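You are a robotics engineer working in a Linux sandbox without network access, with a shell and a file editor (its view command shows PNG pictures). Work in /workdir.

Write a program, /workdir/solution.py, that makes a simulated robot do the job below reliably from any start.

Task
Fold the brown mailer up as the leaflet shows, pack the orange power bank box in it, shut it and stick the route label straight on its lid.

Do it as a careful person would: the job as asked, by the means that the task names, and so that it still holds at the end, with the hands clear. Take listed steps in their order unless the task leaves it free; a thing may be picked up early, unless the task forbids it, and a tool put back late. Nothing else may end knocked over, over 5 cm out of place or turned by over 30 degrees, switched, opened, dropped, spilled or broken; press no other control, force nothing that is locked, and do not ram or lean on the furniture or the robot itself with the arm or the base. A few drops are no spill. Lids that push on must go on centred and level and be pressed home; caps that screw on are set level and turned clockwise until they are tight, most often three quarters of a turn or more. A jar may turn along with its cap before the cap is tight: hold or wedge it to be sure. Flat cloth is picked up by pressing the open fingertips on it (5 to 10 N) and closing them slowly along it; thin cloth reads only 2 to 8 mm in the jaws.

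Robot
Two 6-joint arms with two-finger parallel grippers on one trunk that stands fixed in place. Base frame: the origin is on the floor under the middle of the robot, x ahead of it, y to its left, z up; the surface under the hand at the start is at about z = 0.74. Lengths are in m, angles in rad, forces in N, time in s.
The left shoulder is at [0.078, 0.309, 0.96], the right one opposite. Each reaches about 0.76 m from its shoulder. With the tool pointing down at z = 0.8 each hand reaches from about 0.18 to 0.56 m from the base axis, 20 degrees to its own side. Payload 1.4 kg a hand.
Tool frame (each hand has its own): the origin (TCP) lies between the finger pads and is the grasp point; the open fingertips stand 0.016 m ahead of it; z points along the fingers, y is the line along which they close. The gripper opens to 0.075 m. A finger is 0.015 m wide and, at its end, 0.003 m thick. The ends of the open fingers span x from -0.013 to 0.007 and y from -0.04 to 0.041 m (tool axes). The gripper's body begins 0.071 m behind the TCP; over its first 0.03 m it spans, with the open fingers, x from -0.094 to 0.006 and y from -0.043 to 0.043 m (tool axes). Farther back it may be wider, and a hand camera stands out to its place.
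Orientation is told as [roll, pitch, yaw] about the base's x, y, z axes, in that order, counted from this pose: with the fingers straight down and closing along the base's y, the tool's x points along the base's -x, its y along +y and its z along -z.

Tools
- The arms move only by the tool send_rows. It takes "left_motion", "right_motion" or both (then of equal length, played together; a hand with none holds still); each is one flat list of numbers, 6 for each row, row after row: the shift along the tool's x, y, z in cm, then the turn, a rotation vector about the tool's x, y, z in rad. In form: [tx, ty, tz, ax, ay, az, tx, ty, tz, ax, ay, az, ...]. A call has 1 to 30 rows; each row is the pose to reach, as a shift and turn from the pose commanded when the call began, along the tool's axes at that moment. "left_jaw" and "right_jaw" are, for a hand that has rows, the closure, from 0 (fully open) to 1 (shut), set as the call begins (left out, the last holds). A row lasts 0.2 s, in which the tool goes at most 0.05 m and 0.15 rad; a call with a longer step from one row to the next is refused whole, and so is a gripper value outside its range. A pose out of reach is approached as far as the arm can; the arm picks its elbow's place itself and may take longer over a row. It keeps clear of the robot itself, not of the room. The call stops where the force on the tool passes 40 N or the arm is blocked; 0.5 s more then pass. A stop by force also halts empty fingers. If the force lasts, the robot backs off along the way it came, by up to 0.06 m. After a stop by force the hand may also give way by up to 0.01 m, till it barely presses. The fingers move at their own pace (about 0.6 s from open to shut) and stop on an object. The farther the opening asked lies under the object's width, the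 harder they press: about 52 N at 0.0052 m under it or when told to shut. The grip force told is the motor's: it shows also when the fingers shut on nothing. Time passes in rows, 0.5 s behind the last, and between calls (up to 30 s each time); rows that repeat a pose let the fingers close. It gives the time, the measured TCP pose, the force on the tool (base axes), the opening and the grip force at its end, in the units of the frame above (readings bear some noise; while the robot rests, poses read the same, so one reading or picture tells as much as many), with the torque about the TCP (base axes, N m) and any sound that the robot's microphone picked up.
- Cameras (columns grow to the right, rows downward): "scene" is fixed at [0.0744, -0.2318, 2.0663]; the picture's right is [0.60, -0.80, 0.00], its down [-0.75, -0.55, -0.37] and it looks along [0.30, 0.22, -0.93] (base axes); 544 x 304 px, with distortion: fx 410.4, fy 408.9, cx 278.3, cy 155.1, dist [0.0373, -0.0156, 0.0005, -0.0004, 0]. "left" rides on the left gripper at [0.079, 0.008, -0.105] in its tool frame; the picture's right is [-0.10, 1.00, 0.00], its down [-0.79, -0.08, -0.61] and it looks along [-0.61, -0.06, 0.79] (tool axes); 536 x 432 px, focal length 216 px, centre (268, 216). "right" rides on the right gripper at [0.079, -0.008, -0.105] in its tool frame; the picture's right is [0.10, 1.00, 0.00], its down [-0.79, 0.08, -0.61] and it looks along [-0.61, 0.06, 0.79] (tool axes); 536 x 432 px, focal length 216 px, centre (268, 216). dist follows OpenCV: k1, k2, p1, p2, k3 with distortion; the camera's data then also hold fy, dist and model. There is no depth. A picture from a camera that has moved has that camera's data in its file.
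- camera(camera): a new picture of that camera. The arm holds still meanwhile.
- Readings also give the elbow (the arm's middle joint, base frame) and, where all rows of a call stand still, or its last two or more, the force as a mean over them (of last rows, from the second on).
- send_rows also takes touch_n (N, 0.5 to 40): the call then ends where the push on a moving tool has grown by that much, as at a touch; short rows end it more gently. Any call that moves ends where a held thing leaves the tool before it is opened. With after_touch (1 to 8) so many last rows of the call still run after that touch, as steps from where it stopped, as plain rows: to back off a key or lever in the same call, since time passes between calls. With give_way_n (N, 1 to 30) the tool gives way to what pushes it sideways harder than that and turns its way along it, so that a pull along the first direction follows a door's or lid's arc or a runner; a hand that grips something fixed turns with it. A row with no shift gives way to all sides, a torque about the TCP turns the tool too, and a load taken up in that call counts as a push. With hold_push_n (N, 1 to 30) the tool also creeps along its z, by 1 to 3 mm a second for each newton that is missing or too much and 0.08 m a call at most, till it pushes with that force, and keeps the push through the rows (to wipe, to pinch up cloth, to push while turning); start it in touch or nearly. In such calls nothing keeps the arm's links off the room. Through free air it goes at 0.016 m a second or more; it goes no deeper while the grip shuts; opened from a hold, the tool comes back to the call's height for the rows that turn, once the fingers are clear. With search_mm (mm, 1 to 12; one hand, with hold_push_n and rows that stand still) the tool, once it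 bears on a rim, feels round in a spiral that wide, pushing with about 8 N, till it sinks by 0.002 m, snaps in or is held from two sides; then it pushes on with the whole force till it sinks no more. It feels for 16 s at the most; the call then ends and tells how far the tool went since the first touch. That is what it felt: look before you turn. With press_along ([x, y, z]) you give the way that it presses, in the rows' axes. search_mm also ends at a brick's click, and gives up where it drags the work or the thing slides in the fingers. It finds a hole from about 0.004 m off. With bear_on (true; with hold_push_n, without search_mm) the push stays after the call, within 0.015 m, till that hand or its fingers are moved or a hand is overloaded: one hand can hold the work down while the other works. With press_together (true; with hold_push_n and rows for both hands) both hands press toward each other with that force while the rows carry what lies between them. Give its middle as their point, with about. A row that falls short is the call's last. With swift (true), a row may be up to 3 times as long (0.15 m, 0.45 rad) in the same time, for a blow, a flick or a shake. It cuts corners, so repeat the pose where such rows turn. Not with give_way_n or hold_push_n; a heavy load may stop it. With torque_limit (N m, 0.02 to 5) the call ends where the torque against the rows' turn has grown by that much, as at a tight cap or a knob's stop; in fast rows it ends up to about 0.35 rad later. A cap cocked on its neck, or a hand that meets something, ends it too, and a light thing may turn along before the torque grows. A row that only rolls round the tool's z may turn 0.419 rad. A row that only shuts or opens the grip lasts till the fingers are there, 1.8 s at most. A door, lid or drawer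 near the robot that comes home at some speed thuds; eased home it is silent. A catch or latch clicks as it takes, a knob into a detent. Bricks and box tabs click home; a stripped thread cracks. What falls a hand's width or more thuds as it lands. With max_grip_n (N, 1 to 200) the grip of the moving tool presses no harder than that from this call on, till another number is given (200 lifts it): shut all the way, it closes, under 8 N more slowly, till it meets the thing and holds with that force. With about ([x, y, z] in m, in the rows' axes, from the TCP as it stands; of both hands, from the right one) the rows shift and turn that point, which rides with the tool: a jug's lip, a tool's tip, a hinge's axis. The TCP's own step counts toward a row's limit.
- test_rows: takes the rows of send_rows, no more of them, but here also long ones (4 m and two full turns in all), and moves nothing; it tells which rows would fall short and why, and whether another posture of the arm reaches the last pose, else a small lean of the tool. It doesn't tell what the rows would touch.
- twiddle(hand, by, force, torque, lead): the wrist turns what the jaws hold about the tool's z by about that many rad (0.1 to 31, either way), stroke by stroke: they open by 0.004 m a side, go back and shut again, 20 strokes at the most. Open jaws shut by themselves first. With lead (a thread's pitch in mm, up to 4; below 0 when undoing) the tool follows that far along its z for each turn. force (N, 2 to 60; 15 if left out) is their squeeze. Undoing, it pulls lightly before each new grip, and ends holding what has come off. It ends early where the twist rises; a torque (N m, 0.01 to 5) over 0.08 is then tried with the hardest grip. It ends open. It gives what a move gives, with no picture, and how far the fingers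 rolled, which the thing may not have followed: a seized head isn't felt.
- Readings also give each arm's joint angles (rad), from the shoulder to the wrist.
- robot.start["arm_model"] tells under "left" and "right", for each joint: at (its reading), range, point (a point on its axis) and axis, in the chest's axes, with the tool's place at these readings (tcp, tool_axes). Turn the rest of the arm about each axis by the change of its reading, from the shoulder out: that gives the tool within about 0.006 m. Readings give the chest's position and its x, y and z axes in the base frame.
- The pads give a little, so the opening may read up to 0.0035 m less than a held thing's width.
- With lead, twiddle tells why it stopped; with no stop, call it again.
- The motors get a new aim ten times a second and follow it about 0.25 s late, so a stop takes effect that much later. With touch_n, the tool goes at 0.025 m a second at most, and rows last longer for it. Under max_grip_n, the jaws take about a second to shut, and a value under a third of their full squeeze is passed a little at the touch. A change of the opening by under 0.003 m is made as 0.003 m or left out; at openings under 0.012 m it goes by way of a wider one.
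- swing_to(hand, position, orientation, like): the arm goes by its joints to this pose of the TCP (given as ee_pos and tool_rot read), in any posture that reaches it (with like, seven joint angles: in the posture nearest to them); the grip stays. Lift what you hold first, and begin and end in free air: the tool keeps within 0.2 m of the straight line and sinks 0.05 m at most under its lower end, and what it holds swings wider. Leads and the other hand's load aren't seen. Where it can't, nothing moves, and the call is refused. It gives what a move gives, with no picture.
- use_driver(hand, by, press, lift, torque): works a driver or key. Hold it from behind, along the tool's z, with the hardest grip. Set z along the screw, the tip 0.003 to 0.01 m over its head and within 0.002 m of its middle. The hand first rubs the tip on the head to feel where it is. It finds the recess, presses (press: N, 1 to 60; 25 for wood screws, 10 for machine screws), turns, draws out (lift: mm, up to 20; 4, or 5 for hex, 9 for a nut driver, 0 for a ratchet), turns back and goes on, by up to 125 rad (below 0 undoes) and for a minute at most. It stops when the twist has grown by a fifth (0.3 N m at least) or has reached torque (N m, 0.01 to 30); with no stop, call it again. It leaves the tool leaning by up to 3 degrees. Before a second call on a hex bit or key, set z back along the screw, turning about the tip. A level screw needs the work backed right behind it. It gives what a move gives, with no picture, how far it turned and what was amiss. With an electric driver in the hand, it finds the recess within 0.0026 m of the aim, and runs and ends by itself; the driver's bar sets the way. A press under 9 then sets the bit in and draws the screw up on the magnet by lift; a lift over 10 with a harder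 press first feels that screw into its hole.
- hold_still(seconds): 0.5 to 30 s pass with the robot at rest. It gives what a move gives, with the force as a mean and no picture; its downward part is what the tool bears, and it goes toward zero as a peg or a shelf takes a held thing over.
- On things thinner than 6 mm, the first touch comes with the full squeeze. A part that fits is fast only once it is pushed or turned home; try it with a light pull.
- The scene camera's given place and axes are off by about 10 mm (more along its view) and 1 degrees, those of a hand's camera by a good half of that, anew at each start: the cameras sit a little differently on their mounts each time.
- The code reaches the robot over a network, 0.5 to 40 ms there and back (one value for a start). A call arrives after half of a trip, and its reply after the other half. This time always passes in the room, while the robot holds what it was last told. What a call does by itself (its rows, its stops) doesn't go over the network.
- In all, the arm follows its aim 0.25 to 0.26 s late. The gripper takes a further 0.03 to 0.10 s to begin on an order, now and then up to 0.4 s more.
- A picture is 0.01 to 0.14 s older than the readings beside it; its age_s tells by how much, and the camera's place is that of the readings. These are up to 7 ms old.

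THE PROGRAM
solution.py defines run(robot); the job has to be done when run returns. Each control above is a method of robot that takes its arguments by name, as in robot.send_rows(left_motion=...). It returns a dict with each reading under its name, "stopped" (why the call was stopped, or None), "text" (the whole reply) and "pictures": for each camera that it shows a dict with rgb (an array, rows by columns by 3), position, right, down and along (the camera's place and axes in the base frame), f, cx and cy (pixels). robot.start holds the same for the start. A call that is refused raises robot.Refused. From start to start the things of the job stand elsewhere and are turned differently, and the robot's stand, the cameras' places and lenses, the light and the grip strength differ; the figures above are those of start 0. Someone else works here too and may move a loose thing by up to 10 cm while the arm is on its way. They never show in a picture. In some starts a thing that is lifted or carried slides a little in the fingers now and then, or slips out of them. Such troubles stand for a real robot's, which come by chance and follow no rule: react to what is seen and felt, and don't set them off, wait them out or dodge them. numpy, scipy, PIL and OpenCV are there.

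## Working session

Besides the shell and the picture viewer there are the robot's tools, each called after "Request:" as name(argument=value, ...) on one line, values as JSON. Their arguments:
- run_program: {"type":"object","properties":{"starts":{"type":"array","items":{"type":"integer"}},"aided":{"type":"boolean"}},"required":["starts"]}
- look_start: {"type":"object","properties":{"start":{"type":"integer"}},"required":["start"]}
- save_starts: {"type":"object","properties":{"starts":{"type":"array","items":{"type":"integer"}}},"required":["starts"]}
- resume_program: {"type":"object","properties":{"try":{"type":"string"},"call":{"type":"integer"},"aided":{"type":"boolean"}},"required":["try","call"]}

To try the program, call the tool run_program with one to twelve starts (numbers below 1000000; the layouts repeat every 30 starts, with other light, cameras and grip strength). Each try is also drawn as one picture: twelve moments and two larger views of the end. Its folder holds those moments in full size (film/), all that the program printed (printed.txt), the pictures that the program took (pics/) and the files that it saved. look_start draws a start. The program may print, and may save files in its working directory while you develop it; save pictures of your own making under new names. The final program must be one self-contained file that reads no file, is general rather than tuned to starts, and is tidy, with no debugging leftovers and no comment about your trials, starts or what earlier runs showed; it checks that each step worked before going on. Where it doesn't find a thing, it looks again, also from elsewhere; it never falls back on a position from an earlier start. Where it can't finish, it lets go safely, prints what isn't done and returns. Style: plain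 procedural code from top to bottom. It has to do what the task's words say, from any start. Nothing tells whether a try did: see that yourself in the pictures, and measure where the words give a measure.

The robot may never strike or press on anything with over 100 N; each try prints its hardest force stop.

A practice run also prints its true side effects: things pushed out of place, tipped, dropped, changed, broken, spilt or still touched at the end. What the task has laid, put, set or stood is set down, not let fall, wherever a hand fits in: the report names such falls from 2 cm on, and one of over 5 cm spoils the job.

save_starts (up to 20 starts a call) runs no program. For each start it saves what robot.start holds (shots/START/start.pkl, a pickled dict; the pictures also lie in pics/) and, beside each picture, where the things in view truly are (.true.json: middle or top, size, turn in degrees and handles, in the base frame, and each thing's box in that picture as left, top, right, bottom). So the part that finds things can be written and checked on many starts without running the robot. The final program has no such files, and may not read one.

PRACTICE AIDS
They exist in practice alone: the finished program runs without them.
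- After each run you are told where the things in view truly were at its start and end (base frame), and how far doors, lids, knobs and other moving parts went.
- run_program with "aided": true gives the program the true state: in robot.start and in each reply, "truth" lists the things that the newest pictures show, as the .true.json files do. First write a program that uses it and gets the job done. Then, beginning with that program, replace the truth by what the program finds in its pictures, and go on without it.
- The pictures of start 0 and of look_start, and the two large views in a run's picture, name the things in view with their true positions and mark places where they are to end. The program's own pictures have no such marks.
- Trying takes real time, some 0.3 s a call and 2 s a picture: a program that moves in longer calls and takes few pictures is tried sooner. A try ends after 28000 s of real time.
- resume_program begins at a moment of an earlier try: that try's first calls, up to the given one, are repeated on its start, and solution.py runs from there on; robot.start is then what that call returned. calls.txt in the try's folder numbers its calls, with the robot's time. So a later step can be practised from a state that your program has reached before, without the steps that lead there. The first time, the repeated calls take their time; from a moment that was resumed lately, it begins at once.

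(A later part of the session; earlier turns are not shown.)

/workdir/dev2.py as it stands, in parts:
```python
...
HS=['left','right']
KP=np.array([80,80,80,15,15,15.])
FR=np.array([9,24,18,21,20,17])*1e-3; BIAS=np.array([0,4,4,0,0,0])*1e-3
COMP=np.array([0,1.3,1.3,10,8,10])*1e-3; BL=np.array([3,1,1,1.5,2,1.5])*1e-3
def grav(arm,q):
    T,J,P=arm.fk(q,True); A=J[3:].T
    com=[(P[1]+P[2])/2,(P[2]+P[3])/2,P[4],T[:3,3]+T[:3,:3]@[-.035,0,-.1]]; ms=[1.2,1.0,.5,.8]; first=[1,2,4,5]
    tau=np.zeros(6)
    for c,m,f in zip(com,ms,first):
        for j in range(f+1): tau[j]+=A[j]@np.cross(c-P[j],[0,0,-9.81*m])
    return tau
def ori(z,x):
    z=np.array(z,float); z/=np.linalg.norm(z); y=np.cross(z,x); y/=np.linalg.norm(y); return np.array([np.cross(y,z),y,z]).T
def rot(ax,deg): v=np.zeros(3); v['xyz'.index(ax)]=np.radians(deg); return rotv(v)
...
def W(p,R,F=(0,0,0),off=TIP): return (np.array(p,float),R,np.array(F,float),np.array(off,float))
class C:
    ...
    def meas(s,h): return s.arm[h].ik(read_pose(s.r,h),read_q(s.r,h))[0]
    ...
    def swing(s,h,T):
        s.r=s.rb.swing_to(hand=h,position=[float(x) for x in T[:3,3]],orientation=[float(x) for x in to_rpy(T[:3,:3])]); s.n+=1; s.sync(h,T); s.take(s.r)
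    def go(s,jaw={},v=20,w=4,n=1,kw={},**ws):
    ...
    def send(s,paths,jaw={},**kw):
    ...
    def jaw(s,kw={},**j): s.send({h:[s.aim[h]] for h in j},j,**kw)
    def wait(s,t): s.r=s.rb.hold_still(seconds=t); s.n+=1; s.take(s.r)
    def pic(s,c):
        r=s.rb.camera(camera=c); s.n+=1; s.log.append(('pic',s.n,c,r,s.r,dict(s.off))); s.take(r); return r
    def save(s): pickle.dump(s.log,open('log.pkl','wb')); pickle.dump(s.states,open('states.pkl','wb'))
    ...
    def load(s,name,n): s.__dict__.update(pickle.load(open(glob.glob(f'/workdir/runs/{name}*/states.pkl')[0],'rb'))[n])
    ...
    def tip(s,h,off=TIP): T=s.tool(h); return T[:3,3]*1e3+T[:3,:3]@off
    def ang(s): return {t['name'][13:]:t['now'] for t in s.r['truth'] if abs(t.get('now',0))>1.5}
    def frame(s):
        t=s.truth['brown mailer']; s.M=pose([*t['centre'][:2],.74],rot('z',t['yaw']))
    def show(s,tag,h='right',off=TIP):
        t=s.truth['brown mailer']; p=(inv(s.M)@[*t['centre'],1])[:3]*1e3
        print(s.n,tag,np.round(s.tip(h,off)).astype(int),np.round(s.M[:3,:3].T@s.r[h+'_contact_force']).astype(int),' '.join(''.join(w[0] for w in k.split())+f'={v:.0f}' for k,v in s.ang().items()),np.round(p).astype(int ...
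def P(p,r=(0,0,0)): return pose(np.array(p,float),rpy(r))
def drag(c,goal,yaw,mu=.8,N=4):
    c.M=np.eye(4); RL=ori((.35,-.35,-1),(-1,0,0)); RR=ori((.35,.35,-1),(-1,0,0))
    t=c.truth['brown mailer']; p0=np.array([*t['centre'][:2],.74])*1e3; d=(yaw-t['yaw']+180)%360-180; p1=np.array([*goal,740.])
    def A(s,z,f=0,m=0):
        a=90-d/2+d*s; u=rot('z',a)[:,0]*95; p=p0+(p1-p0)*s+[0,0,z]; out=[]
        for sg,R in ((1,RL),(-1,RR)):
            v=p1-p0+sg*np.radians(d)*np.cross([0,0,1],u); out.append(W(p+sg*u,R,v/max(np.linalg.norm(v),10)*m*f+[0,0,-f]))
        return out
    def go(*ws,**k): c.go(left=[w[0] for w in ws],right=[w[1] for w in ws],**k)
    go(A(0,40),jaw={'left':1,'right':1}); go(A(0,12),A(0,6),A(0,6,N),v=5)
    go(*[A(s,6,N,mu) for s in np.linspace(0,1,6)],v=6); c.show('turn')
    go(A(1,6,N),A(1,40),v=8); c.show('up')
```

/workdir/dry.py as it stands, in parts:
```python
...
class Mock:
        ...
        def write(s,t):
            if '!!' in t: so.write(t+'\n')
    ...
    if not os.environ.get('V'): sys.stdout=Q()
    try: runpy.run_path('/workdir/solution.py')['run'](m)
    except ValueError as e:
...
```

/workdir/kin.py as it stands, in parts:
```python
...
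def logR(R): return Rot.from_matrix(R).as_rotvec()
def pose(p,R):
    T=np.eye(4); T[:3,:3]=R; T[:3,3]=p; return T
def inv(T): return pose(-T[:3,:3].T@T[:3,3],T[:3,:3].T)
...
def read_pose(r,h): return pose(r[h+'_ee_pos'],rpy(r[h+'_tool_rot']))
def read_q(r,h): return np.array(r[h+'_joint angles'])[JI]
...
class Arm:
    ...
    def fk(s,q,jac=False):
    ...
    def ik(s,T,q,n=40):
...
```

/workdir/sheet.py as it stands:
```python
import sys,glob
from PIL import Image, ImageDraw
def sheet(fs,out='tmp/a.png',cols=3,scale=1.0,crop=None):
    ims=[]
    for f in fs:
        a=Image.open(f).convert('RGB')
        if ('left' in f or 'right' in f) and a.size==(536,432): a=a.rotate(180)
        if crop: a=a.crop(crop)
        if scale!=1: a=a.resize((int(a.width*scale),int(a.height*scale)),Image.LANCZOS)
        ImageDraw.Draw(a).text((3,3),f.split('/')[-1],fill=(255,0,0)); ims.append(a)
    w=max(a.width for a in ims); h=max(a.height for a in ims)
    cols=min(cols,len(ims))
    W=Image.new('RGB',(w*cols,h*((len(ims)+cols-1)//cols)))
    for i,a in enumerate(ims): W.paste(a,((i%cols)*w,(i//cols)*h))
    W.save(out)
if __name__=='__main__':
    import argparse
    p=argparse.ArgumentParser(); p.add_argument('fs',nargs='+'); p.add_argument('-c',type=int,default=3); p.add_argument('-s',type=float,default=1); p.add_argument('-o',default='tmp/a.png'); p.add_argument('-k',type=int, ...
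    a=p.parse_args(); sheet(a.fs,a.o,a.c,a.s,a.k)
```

Request:
resume_program(try="024_start17", call=12, aided=true)

```text
start 17: the program crashed; ended at 51 s after 10 calls; force stops 0; side effects: post box lid is still touched; picture: runs/025_start17/film.png
truly, at the start (base frame, m): brown mailer middle [0.425, -0.052, 0.741], turned -90.0 degrees; orange power bank box middle [0.545, 0.309, 0.755], turned -81.0 degrees; brown mailer inside top [0.429, -0.052, 0.743], turned -90.0 degrees; route label middle [0.71, -0.286, 0.815], turned -124.0 degrees; brown mailer right inner wall middle [0.424, -0.235, 0.741], turned to -0.0 degrees (shut 90.0, open 0.0); brown mailer right wall top middle [0.424, -0.203, 0.741], turned to -0.0 degrees (shut 90.0, open 0.0); brown mailer left inner wall middle [0.425, 0.131, 0.741], turned to -0.0 degrees (shut 90.0, open 0.0); brown mailer right front ear middle [0.345, -0.159, 0.741], turned to -0.0 degrees (shut 90.0, open 0.0); brown mailer right outer wall middle [0.424, -0.17, 0.741], turned to -0.0 degrees (shut 90.0, open 0.0); brown mailer left wall top middle [0.425, 0.099, 0.741], turned to -0.0 degrees (shut 90.0, open 0.0)
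truly, at the end (base frame, m): brown mailer middle [0.374, 0.013, 0.742], turned -33.0 degrees; orange power bank box middle [0.544, 0.308, 0.755], turned -82.0 degrees; brown mailer inside top [0.376, 0.017, 0.743], turned -33.0 degrees; route label middle [0.71, -0.286, 0.815], turned -124.0 degrees; brown mailer back wall middle [0.417, 0.082, 0.741], turned to -0.0 degrees (shut 90.0, open 0.0); brown mailer lid middle [0.46, 0.148, 0.741], turned to 0.0 degrees (shut 90.0, open 0.0); brown mailer tuck flap middle [0.501, 0.212, 0.741], turned to -0.0 degrees (shut 90.0, open 0.0); brown mailer left lid wing middle [0.378, 0.202, 0.742], turned to 0.1 degrees (shut 90.0, open 0.0); brown mailer left back ear middle [0.326, 0.138, 0.742], turned to 0.1 degrees (shut 90.0, open 0.0); brown mailer right lid wing middle [0.543, 0.095, 0.742], turned to 0.1 degrees (shut 90.0, open 0.0); brown mailer right back ear middle [0.507, 0.022, 0.742], turned to 0.1 degrees (shut 90.0, open 0.0); brown mailer left outer wall middle [0.274, 0.077, 0.741], turned to -0.2 degrees (shut 90.0, open 0.0); brown mailer right outer wall middle [0.473, -0.05, 0.742], turned to -0.0 degrees (shut 90.0, open 0.0); brown mailer left wall top middle [0.247, 0.095, 0.741], turned to 0.0 degrees (shut 90.0, open 0.0); brown mailer right wall top middle [0.5, -0.068, 0.742], turned to 0.0 degrees (shut 90.0, open 0.0); brown mailer front wall middle [0.33, -0.054, 0.742], turned to 0.0 degrees (shut 90.0, open 0.0)
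truly, parts that move: brown mailer right inner wall turns from 90 (shut) to 0 (open) degrees: -0 at the start, -0 to -0 on the way, 0 at the end; brown mailer right wall top turns from 90 (shut) to 0 (open) degrees: -0 at the start, -0 to -0 on the way, 0 at the end; brown mailer left inner wall turns from 90 (shut) to 0 (open) degrees: -0 at the start, -0 to -0 on the way, 0 at the end; brown mailer right front ear turns from 90 (shut) to 0 (open) degrees: -0 at the start, -0 to 0.1 on the way, 0.1 at the end; brown mailer right outer wall turns from 90 (shut) to 0 (open) degrees: -0 at the start, -0 to 0.1 on the way, -0 at the end; brown mailer left wall top turns from 90 (shut) to 0 (open) degrees: -0 at the start, -0 to -0 on the way, 0 at the end; brown mailer left front ear turns from 90 (shut) to 0 (open) degrees: -0 at the start, -0 to -0 on the way, 0 at the end; brown mailer left outer wall turns from 90 (shut) to 0 (open) degrees: -0 at the start, -0.2 to -0 on the way, -0.2 at the end
15 turn [445 -51 746] [-6 -4  2]  [374  15 742] -32.0 0
16 up [440 -59 780] [ 1  1 -4]  [374  13 742] -33.0 0
19 hold [  0 129  13] [ 0 -3 22]  [0 0 2] -33.0 0
21 push [  0 239   4] [-7 -2  5]  [0 0 2] -33.0 0
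22 up [-16 212  29] [ 9  7 -2]  [0 0 2] -33.0 0
Traceback (most recent call last):
  File "solution.py", line 20, in run
    c.go(left=[arc(75,80,22),arc(40,90,40,off=TIP)],v=8,jaw={'left':.5}); show('rel')
    ~~~~^^^^^^^^^^^^^^^^^^^^^^^^^^^^^^^^^^^^^^^^^^^^^^^^^^^^^^^^^^^^^^^^
  File "/workdir/dev2.py", line 52, in go
    if e>1e-3: s.save(); raise ValueError(f'unreachable {h} wp{i} {p0+d*t} {q} {e}')
                         ^^^^^^^^^^^^^^^^^^^^^^^^^^^^^^^^^^^^^^^^^^^^^^^^^^^^^^^^^^^
ValueError: unreachable left wp1 [0.5185 0.2354 0.805 ] [-0.0631  1.3612  0.4002  1.5359  0.9008 -0.6132] 0.009510548484986383
```

```bash
cd /workdir; cat > an7.py <<'E'
import pickle,glob
from kin import *
D=[]
for f in sorted(glob.glob('runs/006*/log.pkl')+glob.glob('runs/007*/log.pkl')):
    L=pickle.load(open(f,'rb'))
    arm={h:Arm(L[0][1],h) for h in ('left','right')}
    for e in L:
        if e[0]!='move' or len(e)!=5: continue
        _,n,q,off,r=e
        if r['stopped'] or 'out of reach' in r['text']: break
        for h in arm:
            qm=arm[h].ik(read_pose(r,h),read_q(r,h))[0]; T,J,P=arm[h].fk(qm,True)
            if np.abs(off[h]).max()<1e-3: continue
            D.append((q[h]+off[h]-qm,J,np.r_[r[h+'_contact_force'],r[h+'_wrist_torque']],np.sign(off[h])))
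print(len(D))
maps={'exact':lambda J:np.linalg.inv(J).T[:3],'lin':lambda J:np.linalg.pinv(J[:3]).T,'three':lambda J:np.c_[np.linalg.inv(J[:3,:3]).T,np.zeros((3,3))]}
for nm,m in maps.items():
  for use in 'es':
    A=np.vstack([m(J)*(e if use=='e' else s) for e,J,W,s in D]); b=np.concatenate([W[:3] for e,J,W,s in D])
    k=np.linalg.lstsq(A,b,rcond=None)[0]; print(nm,use,k,round((b-A@k).std(),2),round(b.std(),2))
maps={'exact':lambda J:np.linalg.inv(J).T[3:],'rot':lambda J:np.linalg.pinv(J[3:]).T,'three':lambda J:np.c_[np.zeros((3,3)),np.linalg.inv(J[3:,3:]).T]}
for nm,m in maps.items():
  for use in 'es':
    A=np.vstack([m(J)*(e if use=='e' else s) for e,J,W,s in D]); b=np.concatenate([W[3:] for e,J,W,s in D])
    k=np.linalg.lstsq(A,b,rcond=None)[0]; print(nm,use,k,round((b-A@k).std(),3),round(b.std(),3))
E
python an7.py
```

```text
326
exact e [-23.3868 -41.234  -16.029   -7.6982 -12.0138  -3.1385] 1.37 3.75
exact s [-0.1484 -0.835  -0.4839 -0.0973 -0.1355 -0.0419] 1.56 3.75
lin e [ -24.8128  -26.186  -173.672    -9.3618   23.9142   -0.0392] 1.98 3.75
lin s [-0.1175 -0.5371 -1.6748  0.3092  0.0637 -0.1502] 2.77 3.75
three e [-23.077  -12.4554 -66.1095   0.       0.       0.    ] 2.18 3.75
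three s [-0.0921 -0.3229 -0.9434  0.      0.      0.    ] 2.62 3.75
exact e [ 5.5136  0.3616 -0.1126 -2.0146 -4.1969 -2.3904] 0.045 0.08
exact s [ 0.0262  0.0237 -0.0226 -0.0422 -0.0633 -0.0416] 0.041 0.08
rot e [ -1.4125  -0.2195   0.3306 -11.2225  -4.5201  -4.7208] 0.04 0.08
rot s [ 0.0095 -0.0159  0.0447 -0.2226 -0.0662 -0.0781] 0.039 0.08
three e [ 0.     -0.     -0.     -3.3961 -4.7083 -2.6416] 0.04 0.08
three s [ 0.     -0.      0.     -0.0749 -0.071  -0.0463] 0.038 0.08
```

```bash
cd /workdir; cp solution.py tmp/exp_tuck.py; cat > solution.py <<'E'
import sys; sys.path.insert(0,'/workdir')
from dev2 import *
def run(robot):
    c=C(robot,'start17'); KP[3]=40
    c.swing('left',P([0.3,0.3,0.9])); c.swing('right',P([0.35,-0.35,0.9]))
    R=ori((.15,0,-1),(-1,0,0)); pl={'left':np.array([400,330,740]),'right':np.array([420,-400,740])}
    c.go(**{h:W(p+[0,0,30],R) for h,p in pl.items()},jaw={'left':1,'right':1})
    c.go(**{h:[W(p,R),W(p,R,(0,0,-18))] for h,p in pl.items()},v=5)
    a0=dict(c.aim); out=[]
    for j,amp in ((3,.05),(4,.11)):
        for s in (0,.5,1,.5,0,-.5,-1,-.5,0,.5,1,0):
            c.send({h:[c.aim[h]+(a0[h]+np.eye(6)[j]*amp*s-c.aim[h])*t for t in (.3,.6,1,1)] for h in HS})
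            out.append((j,s,{h:(c.aim[h]+c.off[h],c.meas(h),c.r[h+'_contact_force'],c.tip(h)) for h in HS}))
    pickle.dump((c.arm,c.dq,out),open('k.pkl','wb'))
    c.go(**{h:[W(p,R),W(p+[0,0,40],R)] for h,p in pl.items()},v=8)
E
python dry.py 17
```

```text
dry end t=38
```

Request:
run_program(starts=[17])

```text
start 17: the program ran to its end; ended at 42 s after 29 calls; force stops 0; side effects: none; picture: runs/026_start17/film.png
truly, at the start (base frame, m): brown mailer middle [0.425, -0.052, 0.741], turned -90.0 degrees; orange power bank box middle [0.545, 0.309, 0.755], turned -81.0 degrees; brown mailer inside top [0.429, -0.052, 0.743], turned -90.0 degrees; route label middle [0.71, -0.286, 0.815], turned -124.0 degrees; brown mailer right inner wall middle [0.424, -0.235, 0.741], turned to -0.0 degrees (shut 90.0, open 0.0); brown mailer right wall top middle [0.424, -0.203, 0.741], turned to -0.0 degrees (shut 90.0, open 0.0); brown mailer left inner wall middle [0.425, 0.131, 0.741], turned to -0.0 degrees (shut 90.0, open 0.0); brown mailer right front ear middle [0.345, -0.159, 0.741], turned to -0.0 degrees (shut 90.0, open 0.0); brown mailer right outer wall middle [0.424, -0.17, 0.741], turned to -0.0 degrees (shut 90.0, open 0.0); brown mailer left wall top middle [0.425, 0.099, 0.741], turned to -0.0 degrees (shut 90.0, open 0.0)
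truly, at the end (base frame, m): brown mailer middle [0.425, -0.052, 0.741], turned -90.0 degrees; orange power bank box middle [0.545, 0.309, 0.755], turned -81.0 degrees; brown mailer inside top [0.429, -0.052, 0.743], turned -90.0 degrees; route label middle [0.71, -0.286, 0.815], turned -124.0 degrees; brown mailer right inner wall middle [0.424, -0.235, 0.741], turned to -0.0 degrees (shut 90.0, open 0.0); brown mailer right wall top middle [0.424, -0.203, 0.741], turned to -0.0 degrees (shut 90.0, open 0.0); brown mailer left inner wall middle [0.425, 0.131, 0.741], turned to -0.0 degrees (shut 90.0, open 0.0); brown mailer right outer wall middle [0.424, -0.17, 0.741], turned to -0.0 degrees (shut 90.0, open 0.0); brown mailer left wall top middle [0.425, 0.099, 0.741], turned to -0.0 degrees (shut 90.0, open 0.0); brown mailer right front ear middle [0.345, -0.159, 0.741], turned to -0.0 degrees (shut 90.0, open 0.0); brown mailer right back ear middle [0.504, -0.16, 0.741], turned to 0.0 degrees (shut 90.0, open 0.0); brown mailer left outer wall middle [0.425, 0.066, 0.741], turned to -0.0 degrees (shut 90.0, open 0.0); brown mailer left front ear middle [0.346, 0.056, 0.741], turned to -0.0 degrees (shut 90.0, open 0.0); brown mailer right lid wing middle [0.585, -0.151, 0.741], turned to 0.0 degrees (shut 90.0, open 0.0); brown mailer left back ear middle [0.505, 0.055, 0.741], turned to 0.0 degrees (shut 90.0, open 0.0); label feeder middle [0.748, -0.312, 0.777], turned -124.0 degrees
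truly, parts that move: brown mailer right inner wall turns from 90 (shut) to 0 (open) degrees: -0 at the start, -0 to -0 on the way, -0 at the end; brown mailer right wall top turns from 90 (shut) to 0 (open) degrees: -0 at the start, -0 to -0 on the way, -0 at the end; brown mailer left inner wall turns from 90 (shut) to 0 (open) degrees: -0 at the start, -0 to -0 on the way, -0 at the end; brown mailer right front ear turns from 90 (shut) to 0 (open) degrees: -0 at the start, -0 to -0 on the way, -0 at the end; brown mailer right outer wall turns from 90 (shut) to 0 (open) degrees: -0 at the start, -0 to -0 on the way, -0 at the end; brown mailer left wall top turns from 90 (shut) to 0 (open) degrees: -0 at the start, -0 to -0 on the way, -0 at the end; brown mailer left front ear turns from 90 (shut) to 0 (open) degrees: -0 at the start, -0 to -0 on the way, -0 at the end; brown mailer left outer wall turns from 90 (shut) to 0 (open) degrees: -0 at the start, -0 to -0 on the way, -0 at the end
```

```bash
cd /workdir; cat > an7.py <<'E'
from dev2 import *
arm,dq,out=pickle.load(open('runs/026_start17/k.pkl','rb'))
for h in HS:
    q0=out[0][2][h][1]; c0=out[0][2][h][0]
    T,J,_=arm[h].fk(q0+dq[h]+COMP*grav(arm[h],q0),True); o=T[:3,2]*.016; Jt=J[:3]+np.cross(J[3:].T,o).T; print(h); print(Jt)
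    for j,s,d in out:
        cm,q,F,tip=d[h]; idx=[1,2,3] if j==3 else [0,4]
        print(j,s,'e',np.round((cm-q)[idx]*1e3),'dq',np.round((q-q0)[idx]*1e3),F,np.round(tip,1))
E
python an7.py
```

```text
left
[[ 0.0319 -0.2198 -0.4378 -0.2588 -0.0169  0.0001]
 [-0.3349 -0.0203 -0.0404 -0.0239  0.1815 -0.044 ]
 [ 0.     -0.3164 -0.1689  0.0081  0.0009  0.0002]]
3 0 e [105.  46. -29.] dq [0. 0. 0.] [0.5, -0.9, 25.4] [397.5 331.4 742.9]
3 0.5 e [104.  49.  35.] dq [ 1. -3.  6.] [-1.5, -0.8, 23.4] [399.9 331.5 743.1]
3 1 e [100.  55.  48.] dq [ 4. -9. 18.] [-0.3, -1.0, 22.0] [400.5 331.3 743.1]
3 0.5 e [100.  56. -16.] dq [  5. -10.  12.] [-0.9, 0.2, 24.4] [398.9 331.2 743.1]
3 0 e [100.  56. -40.] dq [  5. -10.  11.] [-0.2, -1.0, 25.0] [396.9 331.  743.1]
3 -0.5 e [101.  54. -62.] dq [ 4. -8.  8.] [0.5, 0.0, 25.2] [394.7 331.  743.1]
3 -1 e [100.  55. -86.] dq [ 5. -9.  8.] [0.0, -1.0, 26.1] [392.8 331.1 743.1]
3 -0.5 e [100.  55. -20.] dq [ 5. -9. 11.] [0.1, -0.3, 24.9] [398.6 331.5 742.9]
3 0 e [101.  54.   6.] dq [ 4. -8. 10.] [-0.2, -0.7, 24.1] [399.1 331.2 743. ]
3 0.5 e [101.  52.  29.] dq [ 4. -6. 12.] [1.0, -0.3, 22.3] [398.8 331.1 742.7]
3 1 e [100.  54.  48.] dq [ 5. -8. 18.] [0.8, -0.9, 21.7] [400.2 331.4 742.8]
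3 0 e [101.  49. -37.] dq [ 4. -3.  9.] [2.2, 0.9, 24.6] [394.8 330.4 742.1]
4 0 e [ -3. -15.] dq [-1. -5.] [1.6, -1.2, 24.8] [394.8 330.4 742.1]
4 0.5 e [-2. 74.] dq [-2.  5.] [0.6, -2.0, 25.6] [394.7 330.9 742.5]
4 1 e [-12. 107.] dq [ 8. 26.] [2.0, -4.0, 24.1] [394.5 330.7 742.4]
4 0.5 e [-11.  14.] dq [ 7. 21.] [1.8, -3.8, 25.5] [394.8 331.8 742.5]
4 0 e [ -4. -21.] dq [0. 0.] [-0.4, -1.3, 24.6] [397.5 331.6 743. ]
4 -0.5 e [  1. -56.] dq [ -5. -19.] [-0.1, 1.0, 24.9] [397.  332.6 742.6]
4 -1 e [  9. -87.] dq [-13. -43.] [-1.6, 3.3, 25.1] [397.4 332.3 743.1]
4 -0.5 e [10.  7.] dq [-14. -38.] [0.2, 2.2, 24.3] [397.  331.4 743.1]
4 0 e [ 6. 48.] dq [-10. -24.] [-0.1, 0.3, 24.6] [397.2 331.8 743. ]
4 0.5 e [ 0. 80.] dq [-4. -2.] [0.9, -1.4, 25.1] [396.8 332.8 743.1]
4 1 e [-10. 111.] dq [ 6. 23.] [1.8, -3.6, 24.6] [396.4 330.6 742.9]
4 0 e [ -8. -26.] dq [4. 6.] [2.0, -0.8, 23.9] [395.4 331.4 742.5]
right
[[ 0.0997 -0.2141 -0.4111 -0.2508 -0.0484 -0.0002]
 [ 0.3562  0.0584  0.1122  0.0685 -0.1761  0.0439]
 [ 0.     -0.3498 -0.1826  0.0072  0.0024  0.0005]]
3 0 e [109.  50. -23.] dq [0. 0. 0.] [-0.7, 1.0, 23.6] [ 419.6 -399.8  742.4]
3 0.5 e [110.  49.  42.] dq [-1.  2.  4.] [-0.7, 0.5, 22.0] [ 421.1 -400.4  742.3]
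3 1 e [108.  52.  61.] dq [ 1. -2. 11.] [0.5, 0.7, 21.1] [ 422.4 -400.5  742.3]
3 0.5 e [108.  51.  -2.] dq [ 1. -1.  3.] [0.8, 0.4, 23.8] [ 419.4 -399.8  742.2]
3 0 e [108.  52. -25.] dq [ 1. -2.  2.] [-0.5, 0.3, 22.8] [ 419.5 -399.8  742.3]
3 -0.5 e [107.  53. -50.] dq [ 2. -2.  2.] [-0.3, 0.7, 24.3] [ 417.1 -399.4  742.2]
3 -1 e [107.  53. -74.] dq [ 2. -3.  1.] [-2.7, 0.6, 24.7] [ 415.  -398.7  742.2]
3 -0.5 e [108.  50.  -9.] dq [1. 0. 6.] [2.3, 0.6, 23.2] [ 417.7 -399.5  741.8]
3 0 e [109.  52.  17.] dq [ 1. -2.  5.] [-1.4, 1.1, 22.7] [ 420.  -400.1  742.4]
3 0.5 e [107.  52.  40.] dq [ 2. -2.  7.] [0.8, -1.0, 22.1] [ 421.2 -400.2  742. ]
3 1 e [102.  62.  51.] dq [  7. -11.  21.] [-0.5, 0.8, 22.3] [ 421.9 -400.3  742.1]
3 0 e [103.  62. -38.] dq [  6. -12.  15.] [-0.1, 1.1, 24.6] [ 418.4 -399.5  742.5]
4 0 e [ -4. -13.] dq [-2. -3.] [0.3, 1.8, 24.6] [ 418.4 -399.6  742.5]
4 0.5 e [-7. 69.] dq [ 2. 14.] [1.1, 3.1, 23.7] [ 418.6 -399.5  742.2]
4 1 e [-16. 101.] dq [11. 37.] [2.3, 5.2, 23.8] [ 417.7 -399.2  741.8]
4 0.5 e [-16.   8.] dq [11. 31.] [0.1, 1.7, 23.6] [ 418.7 -400.1  742. ]
4 0 e [-11. -29.] dq [ 6. 14.] [1.1, 0.3, 24.6] [ 418.  -399.8  742. ]
4 -0.5 e [ -1. -56.] dq [ -4. -15.] [-0.1, -0.4, 25.1] [ 418.6 -399.3  742. ]
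4 -1 e [  9. -80.] dq [-14. -46.] [-1.0, -2.0, 25.4] [ 418.2 -400.4  742.1]
4 -0.5 e [ 9. 12.] dq [-14. -39.] [-2.3, -0.8, 25.0] [ 418.5 -399.8  742.2]
4 0 e [ 1. 42.] dq [ -6. -14.] [-0.1, 1.0, 24.0] [ 418.3 -400.5  742.5]
4 0.5 e [-6. 72.] dq [ 0. 12.] [2.2, 1.6, 23.9] [ 418.1 -399.6  742.1]
4 1 e [-13. 106.] dq [ 8. 32.] [2.3, 3.6, 23.3] [ 418.3 -399.4  742.1]
4 0 e [-10. -26.] dq [ 5. 10.] [0.9, 1.1, 25.0] [ 418.4 -399.6  742.1]
```

```bash
cd /workdir; sed -i 's/KP=np.array(\[80,80,80,15,15,15.\])/KP=np.array([80,80,80,10,10,10.])/; s/A(0,12),A(0,6),A(0,6,N)/A(0,12),A(0,3),A(0,3,N)/; s/A(s,6,N,mu)/A(s,3,N,mu)/; s/A(1,6,N)/A(1,3,N)/' dev2.py
cp tmp/exp_tuck.py solution.py; python - <<'E'
s=open('/workdir/solution.py').read()
s=s.replace("drag(c,(410,30),0); c.pic","drag(c,(410,30),0); drag(c,(410,30),0); c.pic").replace("22,-7,-3)","22,-5,-3)").replace("22,-6,a/60","22,-5,a/60")
open('/workdir/solution.py','w').write(s)
E
python dry.py 17 024 12
```

```text
dry end t=107
```

Request:
resume_program(try="024_start17", call=12, aided=true)

```text
start 17: the program crashed; ended at 53 s after 11 calls; force stops 0; side effects: post box lid is still touched; picture: runs/027_start17/film.png
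truly, at the start (base frame, m): brown mailer middle [0.425, -0.052, 0.741], turned -90.0 degrees; orange power bank box middle [0.545, 0.309, 0.755], turned -81.0 degrees; brown mailer inside top [0.429, -0.052, 0.743], turned -90.0 degrees; route label middle [0.71, -0.286, 0.815], turned -124.0 degrees; brown mailer right inner wall middle [0.424, -0.235, 0.741], turned to -0.0 degrees (shut 90.0, open 0.0); brown mailer right wall top middle [0.424, -0.203, 0.741], turned to -0.0 degrees (shut 90.0, open 0.0); brown mailer left inner wall middle [0.425, 0.131, 0.741], turned to -0.0 degrees (shut 90.0, open 0.0); brown mailer right front ear middle [0.345, -0.159, 0.741], turned to -0.0 degrees (shut 90.0, open 0.0); brown mailer right outer wall middle [0.424, -0.17, 0.741], turned to -0.0 degrees (shut 90.0, open 0.0); brown mailer left wall top middle [0.425, 0.099, 0.741], turned to -0.0 degrees (shut 90.0, open 0.0)
truly, at the end (base frame, m): brown mailer middle [0.377, 0.028, 0.742], turned -22.0 degrees; orange power bank box middle [0.543, 0.314, 0.755], turned -85.0 degrees; brown mailer inside top [0.378, 0.031, 0.743], turned -22.0 degrees; route label middle [0.71, -0.286, 0.815], turned -124.0 degrees; brown mailer back wall middle [0.407, 0.103, 0.741], turned to -0.0 degrees (shut 90.0, open 0.0); brown mailer lid middle [0.437, 0.176, 0.741], turned to 0.0 degrees (shut 90.0, open 0.0); brown mailer left lid wing middle [0.345, 0.213, 0.742], turned to 0.0 degrees (shut 90.0, open 0.0); brown mailer left back ear middle [0.307, 0.142, 0.742], turned to 0.0 degrees (shut 90.0, open 0.0); brown mailer right lid wing middle [0.528, 0.14, 0.742], turned to 0.0 degrees (shut 90.0, open 0.0); brown mailer right back ear middle [0.506, 0.061, 0.742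], turned to 0.0 degrees (shut 90.0, open 0.0); brown mailer tuck flap middle [0.465, 0.247, 0.742], turned to 0.0 degrees (shut 90.0, open 0.0); brown mailer left outer wall middle [0.267, 0.072, 0.741], turned to -0.3 degrees (shut 90.0, open 0.0); brown mailer right outer wall middle [0.486, -0.017, 0.742], turned to -0.0 degrees (shut 90.0, open 0.0); brown mailer left wall top middle [0.237, 0.084, 0.741], turned to 0.0 degrees (shut 90.0, open 0.0); brown mailer right wall top middle [0.516, -0.029, 0.742], turned to 0.0 degrees (shut 90.0, open 0.0); brown mailer front wall middle [0.346, -0.047, 0.742], turned to 0.0 degrees (shut 90.0, open 0.0)
truly, parts that move: brown mailer right inner wall turns from 90 (shut) to 0 (open) degrees: -0 at the start, -0 to -0 on the way, 0 at the end; brown mailer right wall top turns from 90 (shut) to 0 (open) degrees: -0 at the start, -0 to -0 on the way, 0 at the end; brown mailer left inner wall turns from 90 (shut) to 0 (open) degrees: -0 at the start, -0 to -0 on the way, 0 at the end; brown mailer right front ear turns from 90 (shut) to 0 (open) degrees: -0 at the start, -0 to 0.1 on the way, 0 at the end; brown mailer right outer wall turns from 90 (shut) to 0 (open) degrees: -0 at the start, -0 to -0 on the way, -0 at the end; brown mailer left wall top turns from 90 (shut) to 0 (open) degrees: -0 at the start, -0 to -0 on the way, 0 at the end; brown mailer left outer wall turns from 90 (shut) to 0 (open) degrees: -0 at the start, -0.3 to -0 on the way, -0.3 at the end; brown mailer left back ear turns from 90 (shut) to 0 (open) degrees: 0 at the start, 0 to 0 on the way, 0 at the end
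15 turn [451 -51 745] [-6 -4  3]  [386  16 741] -27.0 0
16 up [441 -59 779] [ 1  1 -5]  [384  15 742] -28.0 0
19 turn [447 -58 746] [-7 -2  3]  [381  26 741] -20.0 0
20 up [434 -60 783] [ 0  0 -4]  [377  28 742] -22.0 0
Traceback (most recent call last):
  File "solution.py", line 9, in run
    c.go(right=[W((0,125,10),RH),W((0,125,4),RH),W((0,125,4),RH,(0,0,-15))],v=5); c.show('hold'); c.frame()
    ~~~~^^^^^^^^^^^^^^^^^^^^^^^^^^^^^^^^^^^^^^^^^^^^^^^^^^^^^^^^^^^^^^^^^^^^^^^^
  File "/workdir/dev2.py", line 55, in go
    s.send(path,jaw,**kw)
    ~~~~~~^^^^^^^^^^^^^^^
  File "/workdir/dev2.py", line 73, in send
    if s.r['stopped']: s.save(); raise ValueError(s.r['stopped'])
                                 ^^^^^^^^^^^^^^^^^^^^^^^^^^^^^^^^
ValueError: stopped in row 18 (right hand): the arm was blocked (hand on something outside); the commanded pose is now the measured one
```

```bash
cd /workdir; python - <<'E'
from dev2 import *
for f in ('runs/027_start17','runs/025_start17','runs/021_start17'):
    L=pickle.load(open(f+'/log.pkl','rb')); S=pickle.load(open(f+'/states.pkl','rb'))
    best=[]
    for e in L:
        if e[0]!='move': continue
        _,n,aim,off,r=e
        for h in HS:
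            a=S[n]['arm'][h]; T=read_pose(r,h); Tc=a.fk(aim[h]+off[h]); D=inv(T)@Tc
            best.append((np.linalg.norm(D[:3,3]).round(3),np.linalg.norm(logR(D[:3,:3])).round(3),n,h,np.round(aim[h]+off[h]-read_q(r,h),3)))
    for b in sorted(best,key=lambda b:-b[0])[:2]: print(f,b)
L=pickle.load(open('runs/027_start17/log.pkl','rb')); print(L[-1][-1]['text'])
E
python sheet.py runs/027_start17/film/11*.png -s 2
```

```text
runs/027_start17 (np.float64(0.166), np.float64(0.47), 23, 'right', array([ 0.01 ,  0.145,  0.077,  0.246, -0.043,  0.014]))
runs/027_start17 (np.float64(0.043), np.float64(0.12), 14, 'left', array([-0.002,  0.048,  0.029,  0.038,  0.038, -0.015]))
runs/025_start17 (np.float64(0.141), np.float64(0.372), 19, 'right', array([ 0.006,  0.14 ,  0.069,  0.164, -0.049,  0.013]))
runs/025_start17 (np.float64(0.141), np.float64(0.372), 20, 'right', array([ 0.006,  0.14 ,  0.069,  0.164, -0.051,  0.013]))
runs/021_start17 (np.float64(0.12), np.float64(0.34), 5, 'left', array([0.003, 0.148, 0.072, 0.107, 0.044, 0.027]))
runs/021_start17 (np.float64(0.12), np.float64(0.338), 6, 'left', array([0.003, 0.148, 0.072, 0.107, 0.044, 0.025]))
t: 53.3
left_ee_pos: [0.3955, 0.2467, 0.8547]
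left_tool_rot: [-0.403, -0.255, -0.332]
left_contact_force: [-0.3, -0.8, 0.2]
left_wrist_torque: [-0.02, -0.02, -0.01]
left_finger_gap: 0.075
left_finger_force: 0.0
left_joint angles: [-0.019, 0.422, 0.0, 1.854, 0.773, 1.107, -0.382]
left_elbow: [0.1879, 0.3018, 1.201]
right_ee_pos: [0.4157, 0.1387, 0.7605]
right_tool_rot: [0.002, -0.737, 0.728]
right_contact_force: [0.7, -0.6, 3.6]
right_wrist_torque: [-0.11, 0.0, -0.04]
right_finger_gap: 0.0
right_finger_force: 44.5
right_joint angles: [0.915, 0.939, 0.0, 1.497, -0.023, 1.695, 0.14]
right_elbow: [0.2018, -0.1151, 1.1158]
right joints allow a turn about the tool's z of: [1.92, -2.269]
chest position: [-0.0002, -0.0001, 0.96]
chest axes: [[1.0, -0.0001, 0.0001], [0.0001, 1.0, 0.0001], [-0.0001, -0.0001, 1.0]]
stops so far: 1
stopped in row 18 (right hand): the arm was blocked (hand on something outside); the commanded pose is now the measured one
```

View /workdir/tmp/a.png

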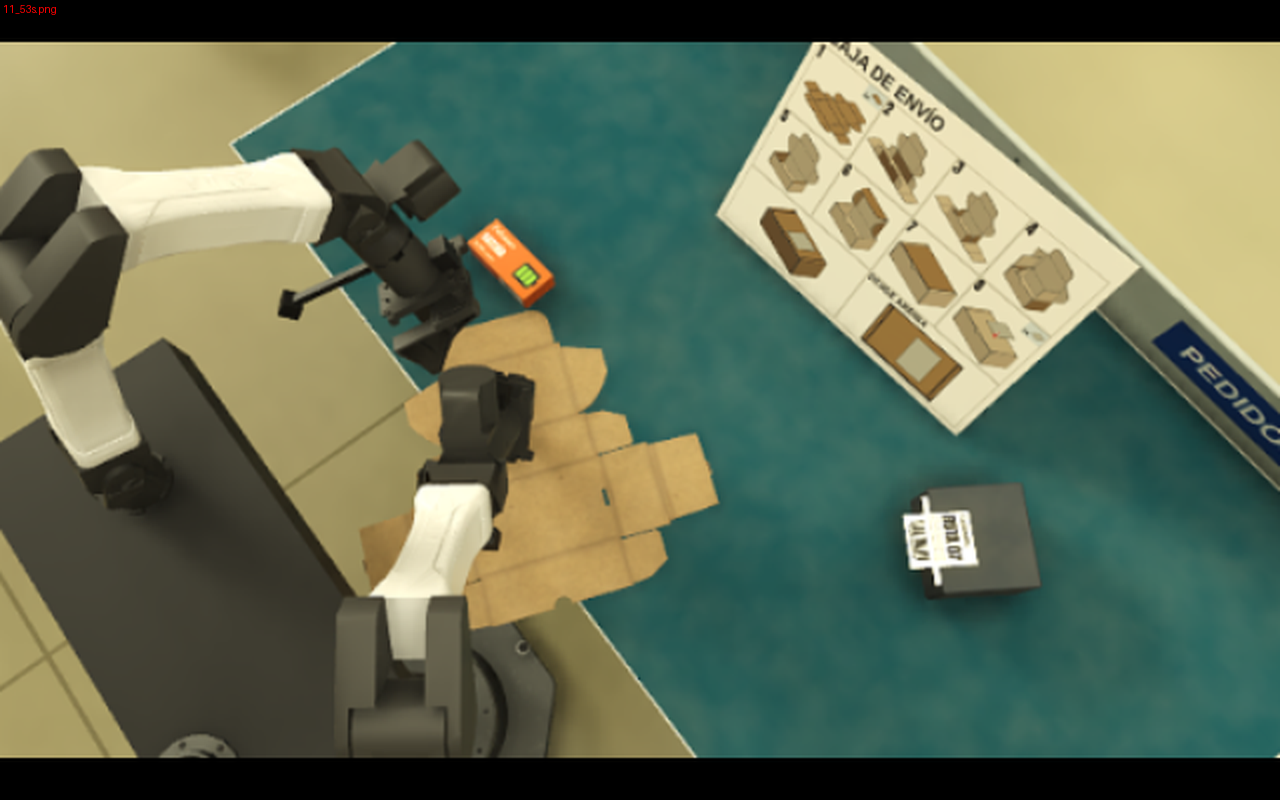

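```bash
cd /workdir
cat > ops.py <<'E'
from dev2 import *
Z=np.array([0,0,1.]); cs=lambda d:np.cos(np.radians(d)); sn=lambda d:np.sin(np.radians(d))
FL={'front wall':((0,-51.5),(0,-1),59.7),'tuck flap':((0,210.2),(0,1),54),'right inner wall':((154,0),(1,0),56.8),'left inner wall':((-154,0),(-1,0),56.8),'back wall':((0,51.5),(0,1),59)}
class Flap:
    def __init__(s,name,cam,at=0):
        o,u,s.L=FL[name]; s.name=name; s.u=np.array([*u,0.]); s.c=np.cross(s.u,Z); s.c*=np.sign(s.c@cam); s.o=np.array([*o,1.5])+s.c*at
    def d(s,a): return s.u*cs(a)+Z*sn(a)
    def n(s,a): return s.d(a+90)
    def R(s,a,lean): return ori(-s.d(a)*cs(lean)-s.c*sn(lean),s.c)
    def grip(s,a,r=30,lean=15,F=(0,0,0)): return W(s.o+s.d(a)*r,s.R(a,lean),F)
def hold(c,h,p,R,N=15,jaw=1):
    p=np.array([*p,3.]); c.go(**{h:W(p+[0,0,45],R)},jaw={h:jaw}); c.go(**{h:[W(p+[0,0,8],R),W(p,R),W(p,R,(0,0,-N))]},v=5); return p,R
def unhold(c,h,p,R,up=60): c.go(**{h:[W(p,R),W(p+[0,0,15],R),W(p+[0,0,up],R)]},v=12)
def lift(c,h,f,lean=0,top=75,F=5):
    R=f.R(68,lean); off=np.array([0,38*np.sign(R[:,1]@f.u),16.]); L=f.L
    A=lambda s,z,fs=0,fz=0: W(f.o+f.u*s+Z*(z-1.5),R,f.u*fs+Z*fz,off)
    c.go(**{h:A(L+18,30)},jaw={h:0}); c.go(**{h:[A(L+13,8),A(L+11,0,0,-3),A(L-15,0,0,-3),A(L,0,-F,-3)]},v=4); c.show('push',h,off)
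    c.go(**{h:[W(f.o+f.d(a)*L,R,-F*f.d(a)+f.n(a)*a/70,off) for a in np.arange(15,top+1,15)]},v=5); c.show('up',h,off)
    c.go(**{h:[W(f.o+f.d(top)*(L+8),R,off=off),W(f.o+f.d(top-20)*(L+30),R,off=off)]},v=8); c.show('rel',h,off)
def take(c,h,f,a,lean=15,r=30):
    c.go(**{h:f.grip(a,f.L+20,lean)},jaw={h:.5}); c.go(**{h:f.grip(a,r,lean)},v=8); c.jaw(**{h:1},kw=dict(max_grip_n=30))
    c.show('grip',h); print('   gap',c.r[h+'_finger_gap'],c.r[h+'_finger_force'])
def carry(c,h,w,goal,yaw):
    M0=c.M; M1=pose([goal[0]/1e3,goal[1]/1e3,.74],rot('z',yaw)); D=inv(M0)@M1; d=np.degrees(logR(D[:3,:3])[2])
    c.go(**{h:[W(D[:3,3]*1e3*t+rot('z',d*t)@w[0],rot('z',d*t)@w[1]) for t in np.linspace(0,1,7)[1:]]},v=12); c.M=M1; c.show('carried',h)
    if c.rb.__class__.__name__=='Mock': c.truth['brown mailer'].update(centre=list(M1[:3,3]),yaw=yaw)
E
cat > solution.py <<'E'
import sys; sys.path.insert(0,'/workdir')
from ops import *
def run(robot):
    c=C(robot,'start22')
    c.swing('left',P([0.3,0.3,0.9])); c.swing('right',P([0.3,-0.3,0.9])); c.pic('scene'); c.frame()
    H=hold(c,'left',(0,35),ori((.4,-.15,-1),(-1,0,0)),12); c.show('hold','left'); c.frame()
    f=Flap('front wall',(1,0,0)); lift(c,'right',f)
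    a=max(35,c.ang().get('front wall',0)); unhold(c,'left',*H); c.go(left=W((-150,60,150),H[1]))
    take(c,'right',f,a,0)
    c.go(right=[f.grip(b,lean=0,F=(0,0,-2)) for b in (50,70,90)]); c.show('90')
    carry(c,'right',f.grip(90,lean=0),(380,0),0)
    for a in (110,130,145): c.go(right=[f.grip(b,lean=0,F=(0,0,-3)) for b in (a-10,a)]); c.show('fold')
    c.wait(10); c.pic('scene'); c.show('held')
    c.go(right=[f.grip(b,lean=0) for b in (130,115,100,90)]); c.jaw(right=.5); c.show('free')
    c.go(right=f.grip(90,100,0)); c.show('out')
    c.save()
E
python dry.py 22
```

```text
[11]unreachable right wp4 [ 0.3601 -0.052   0.7715] [ 0.7894  0.5821  1.8791  0.6805  1.5709 -2.0595] 0.005141532783355031
dry end t=38
```

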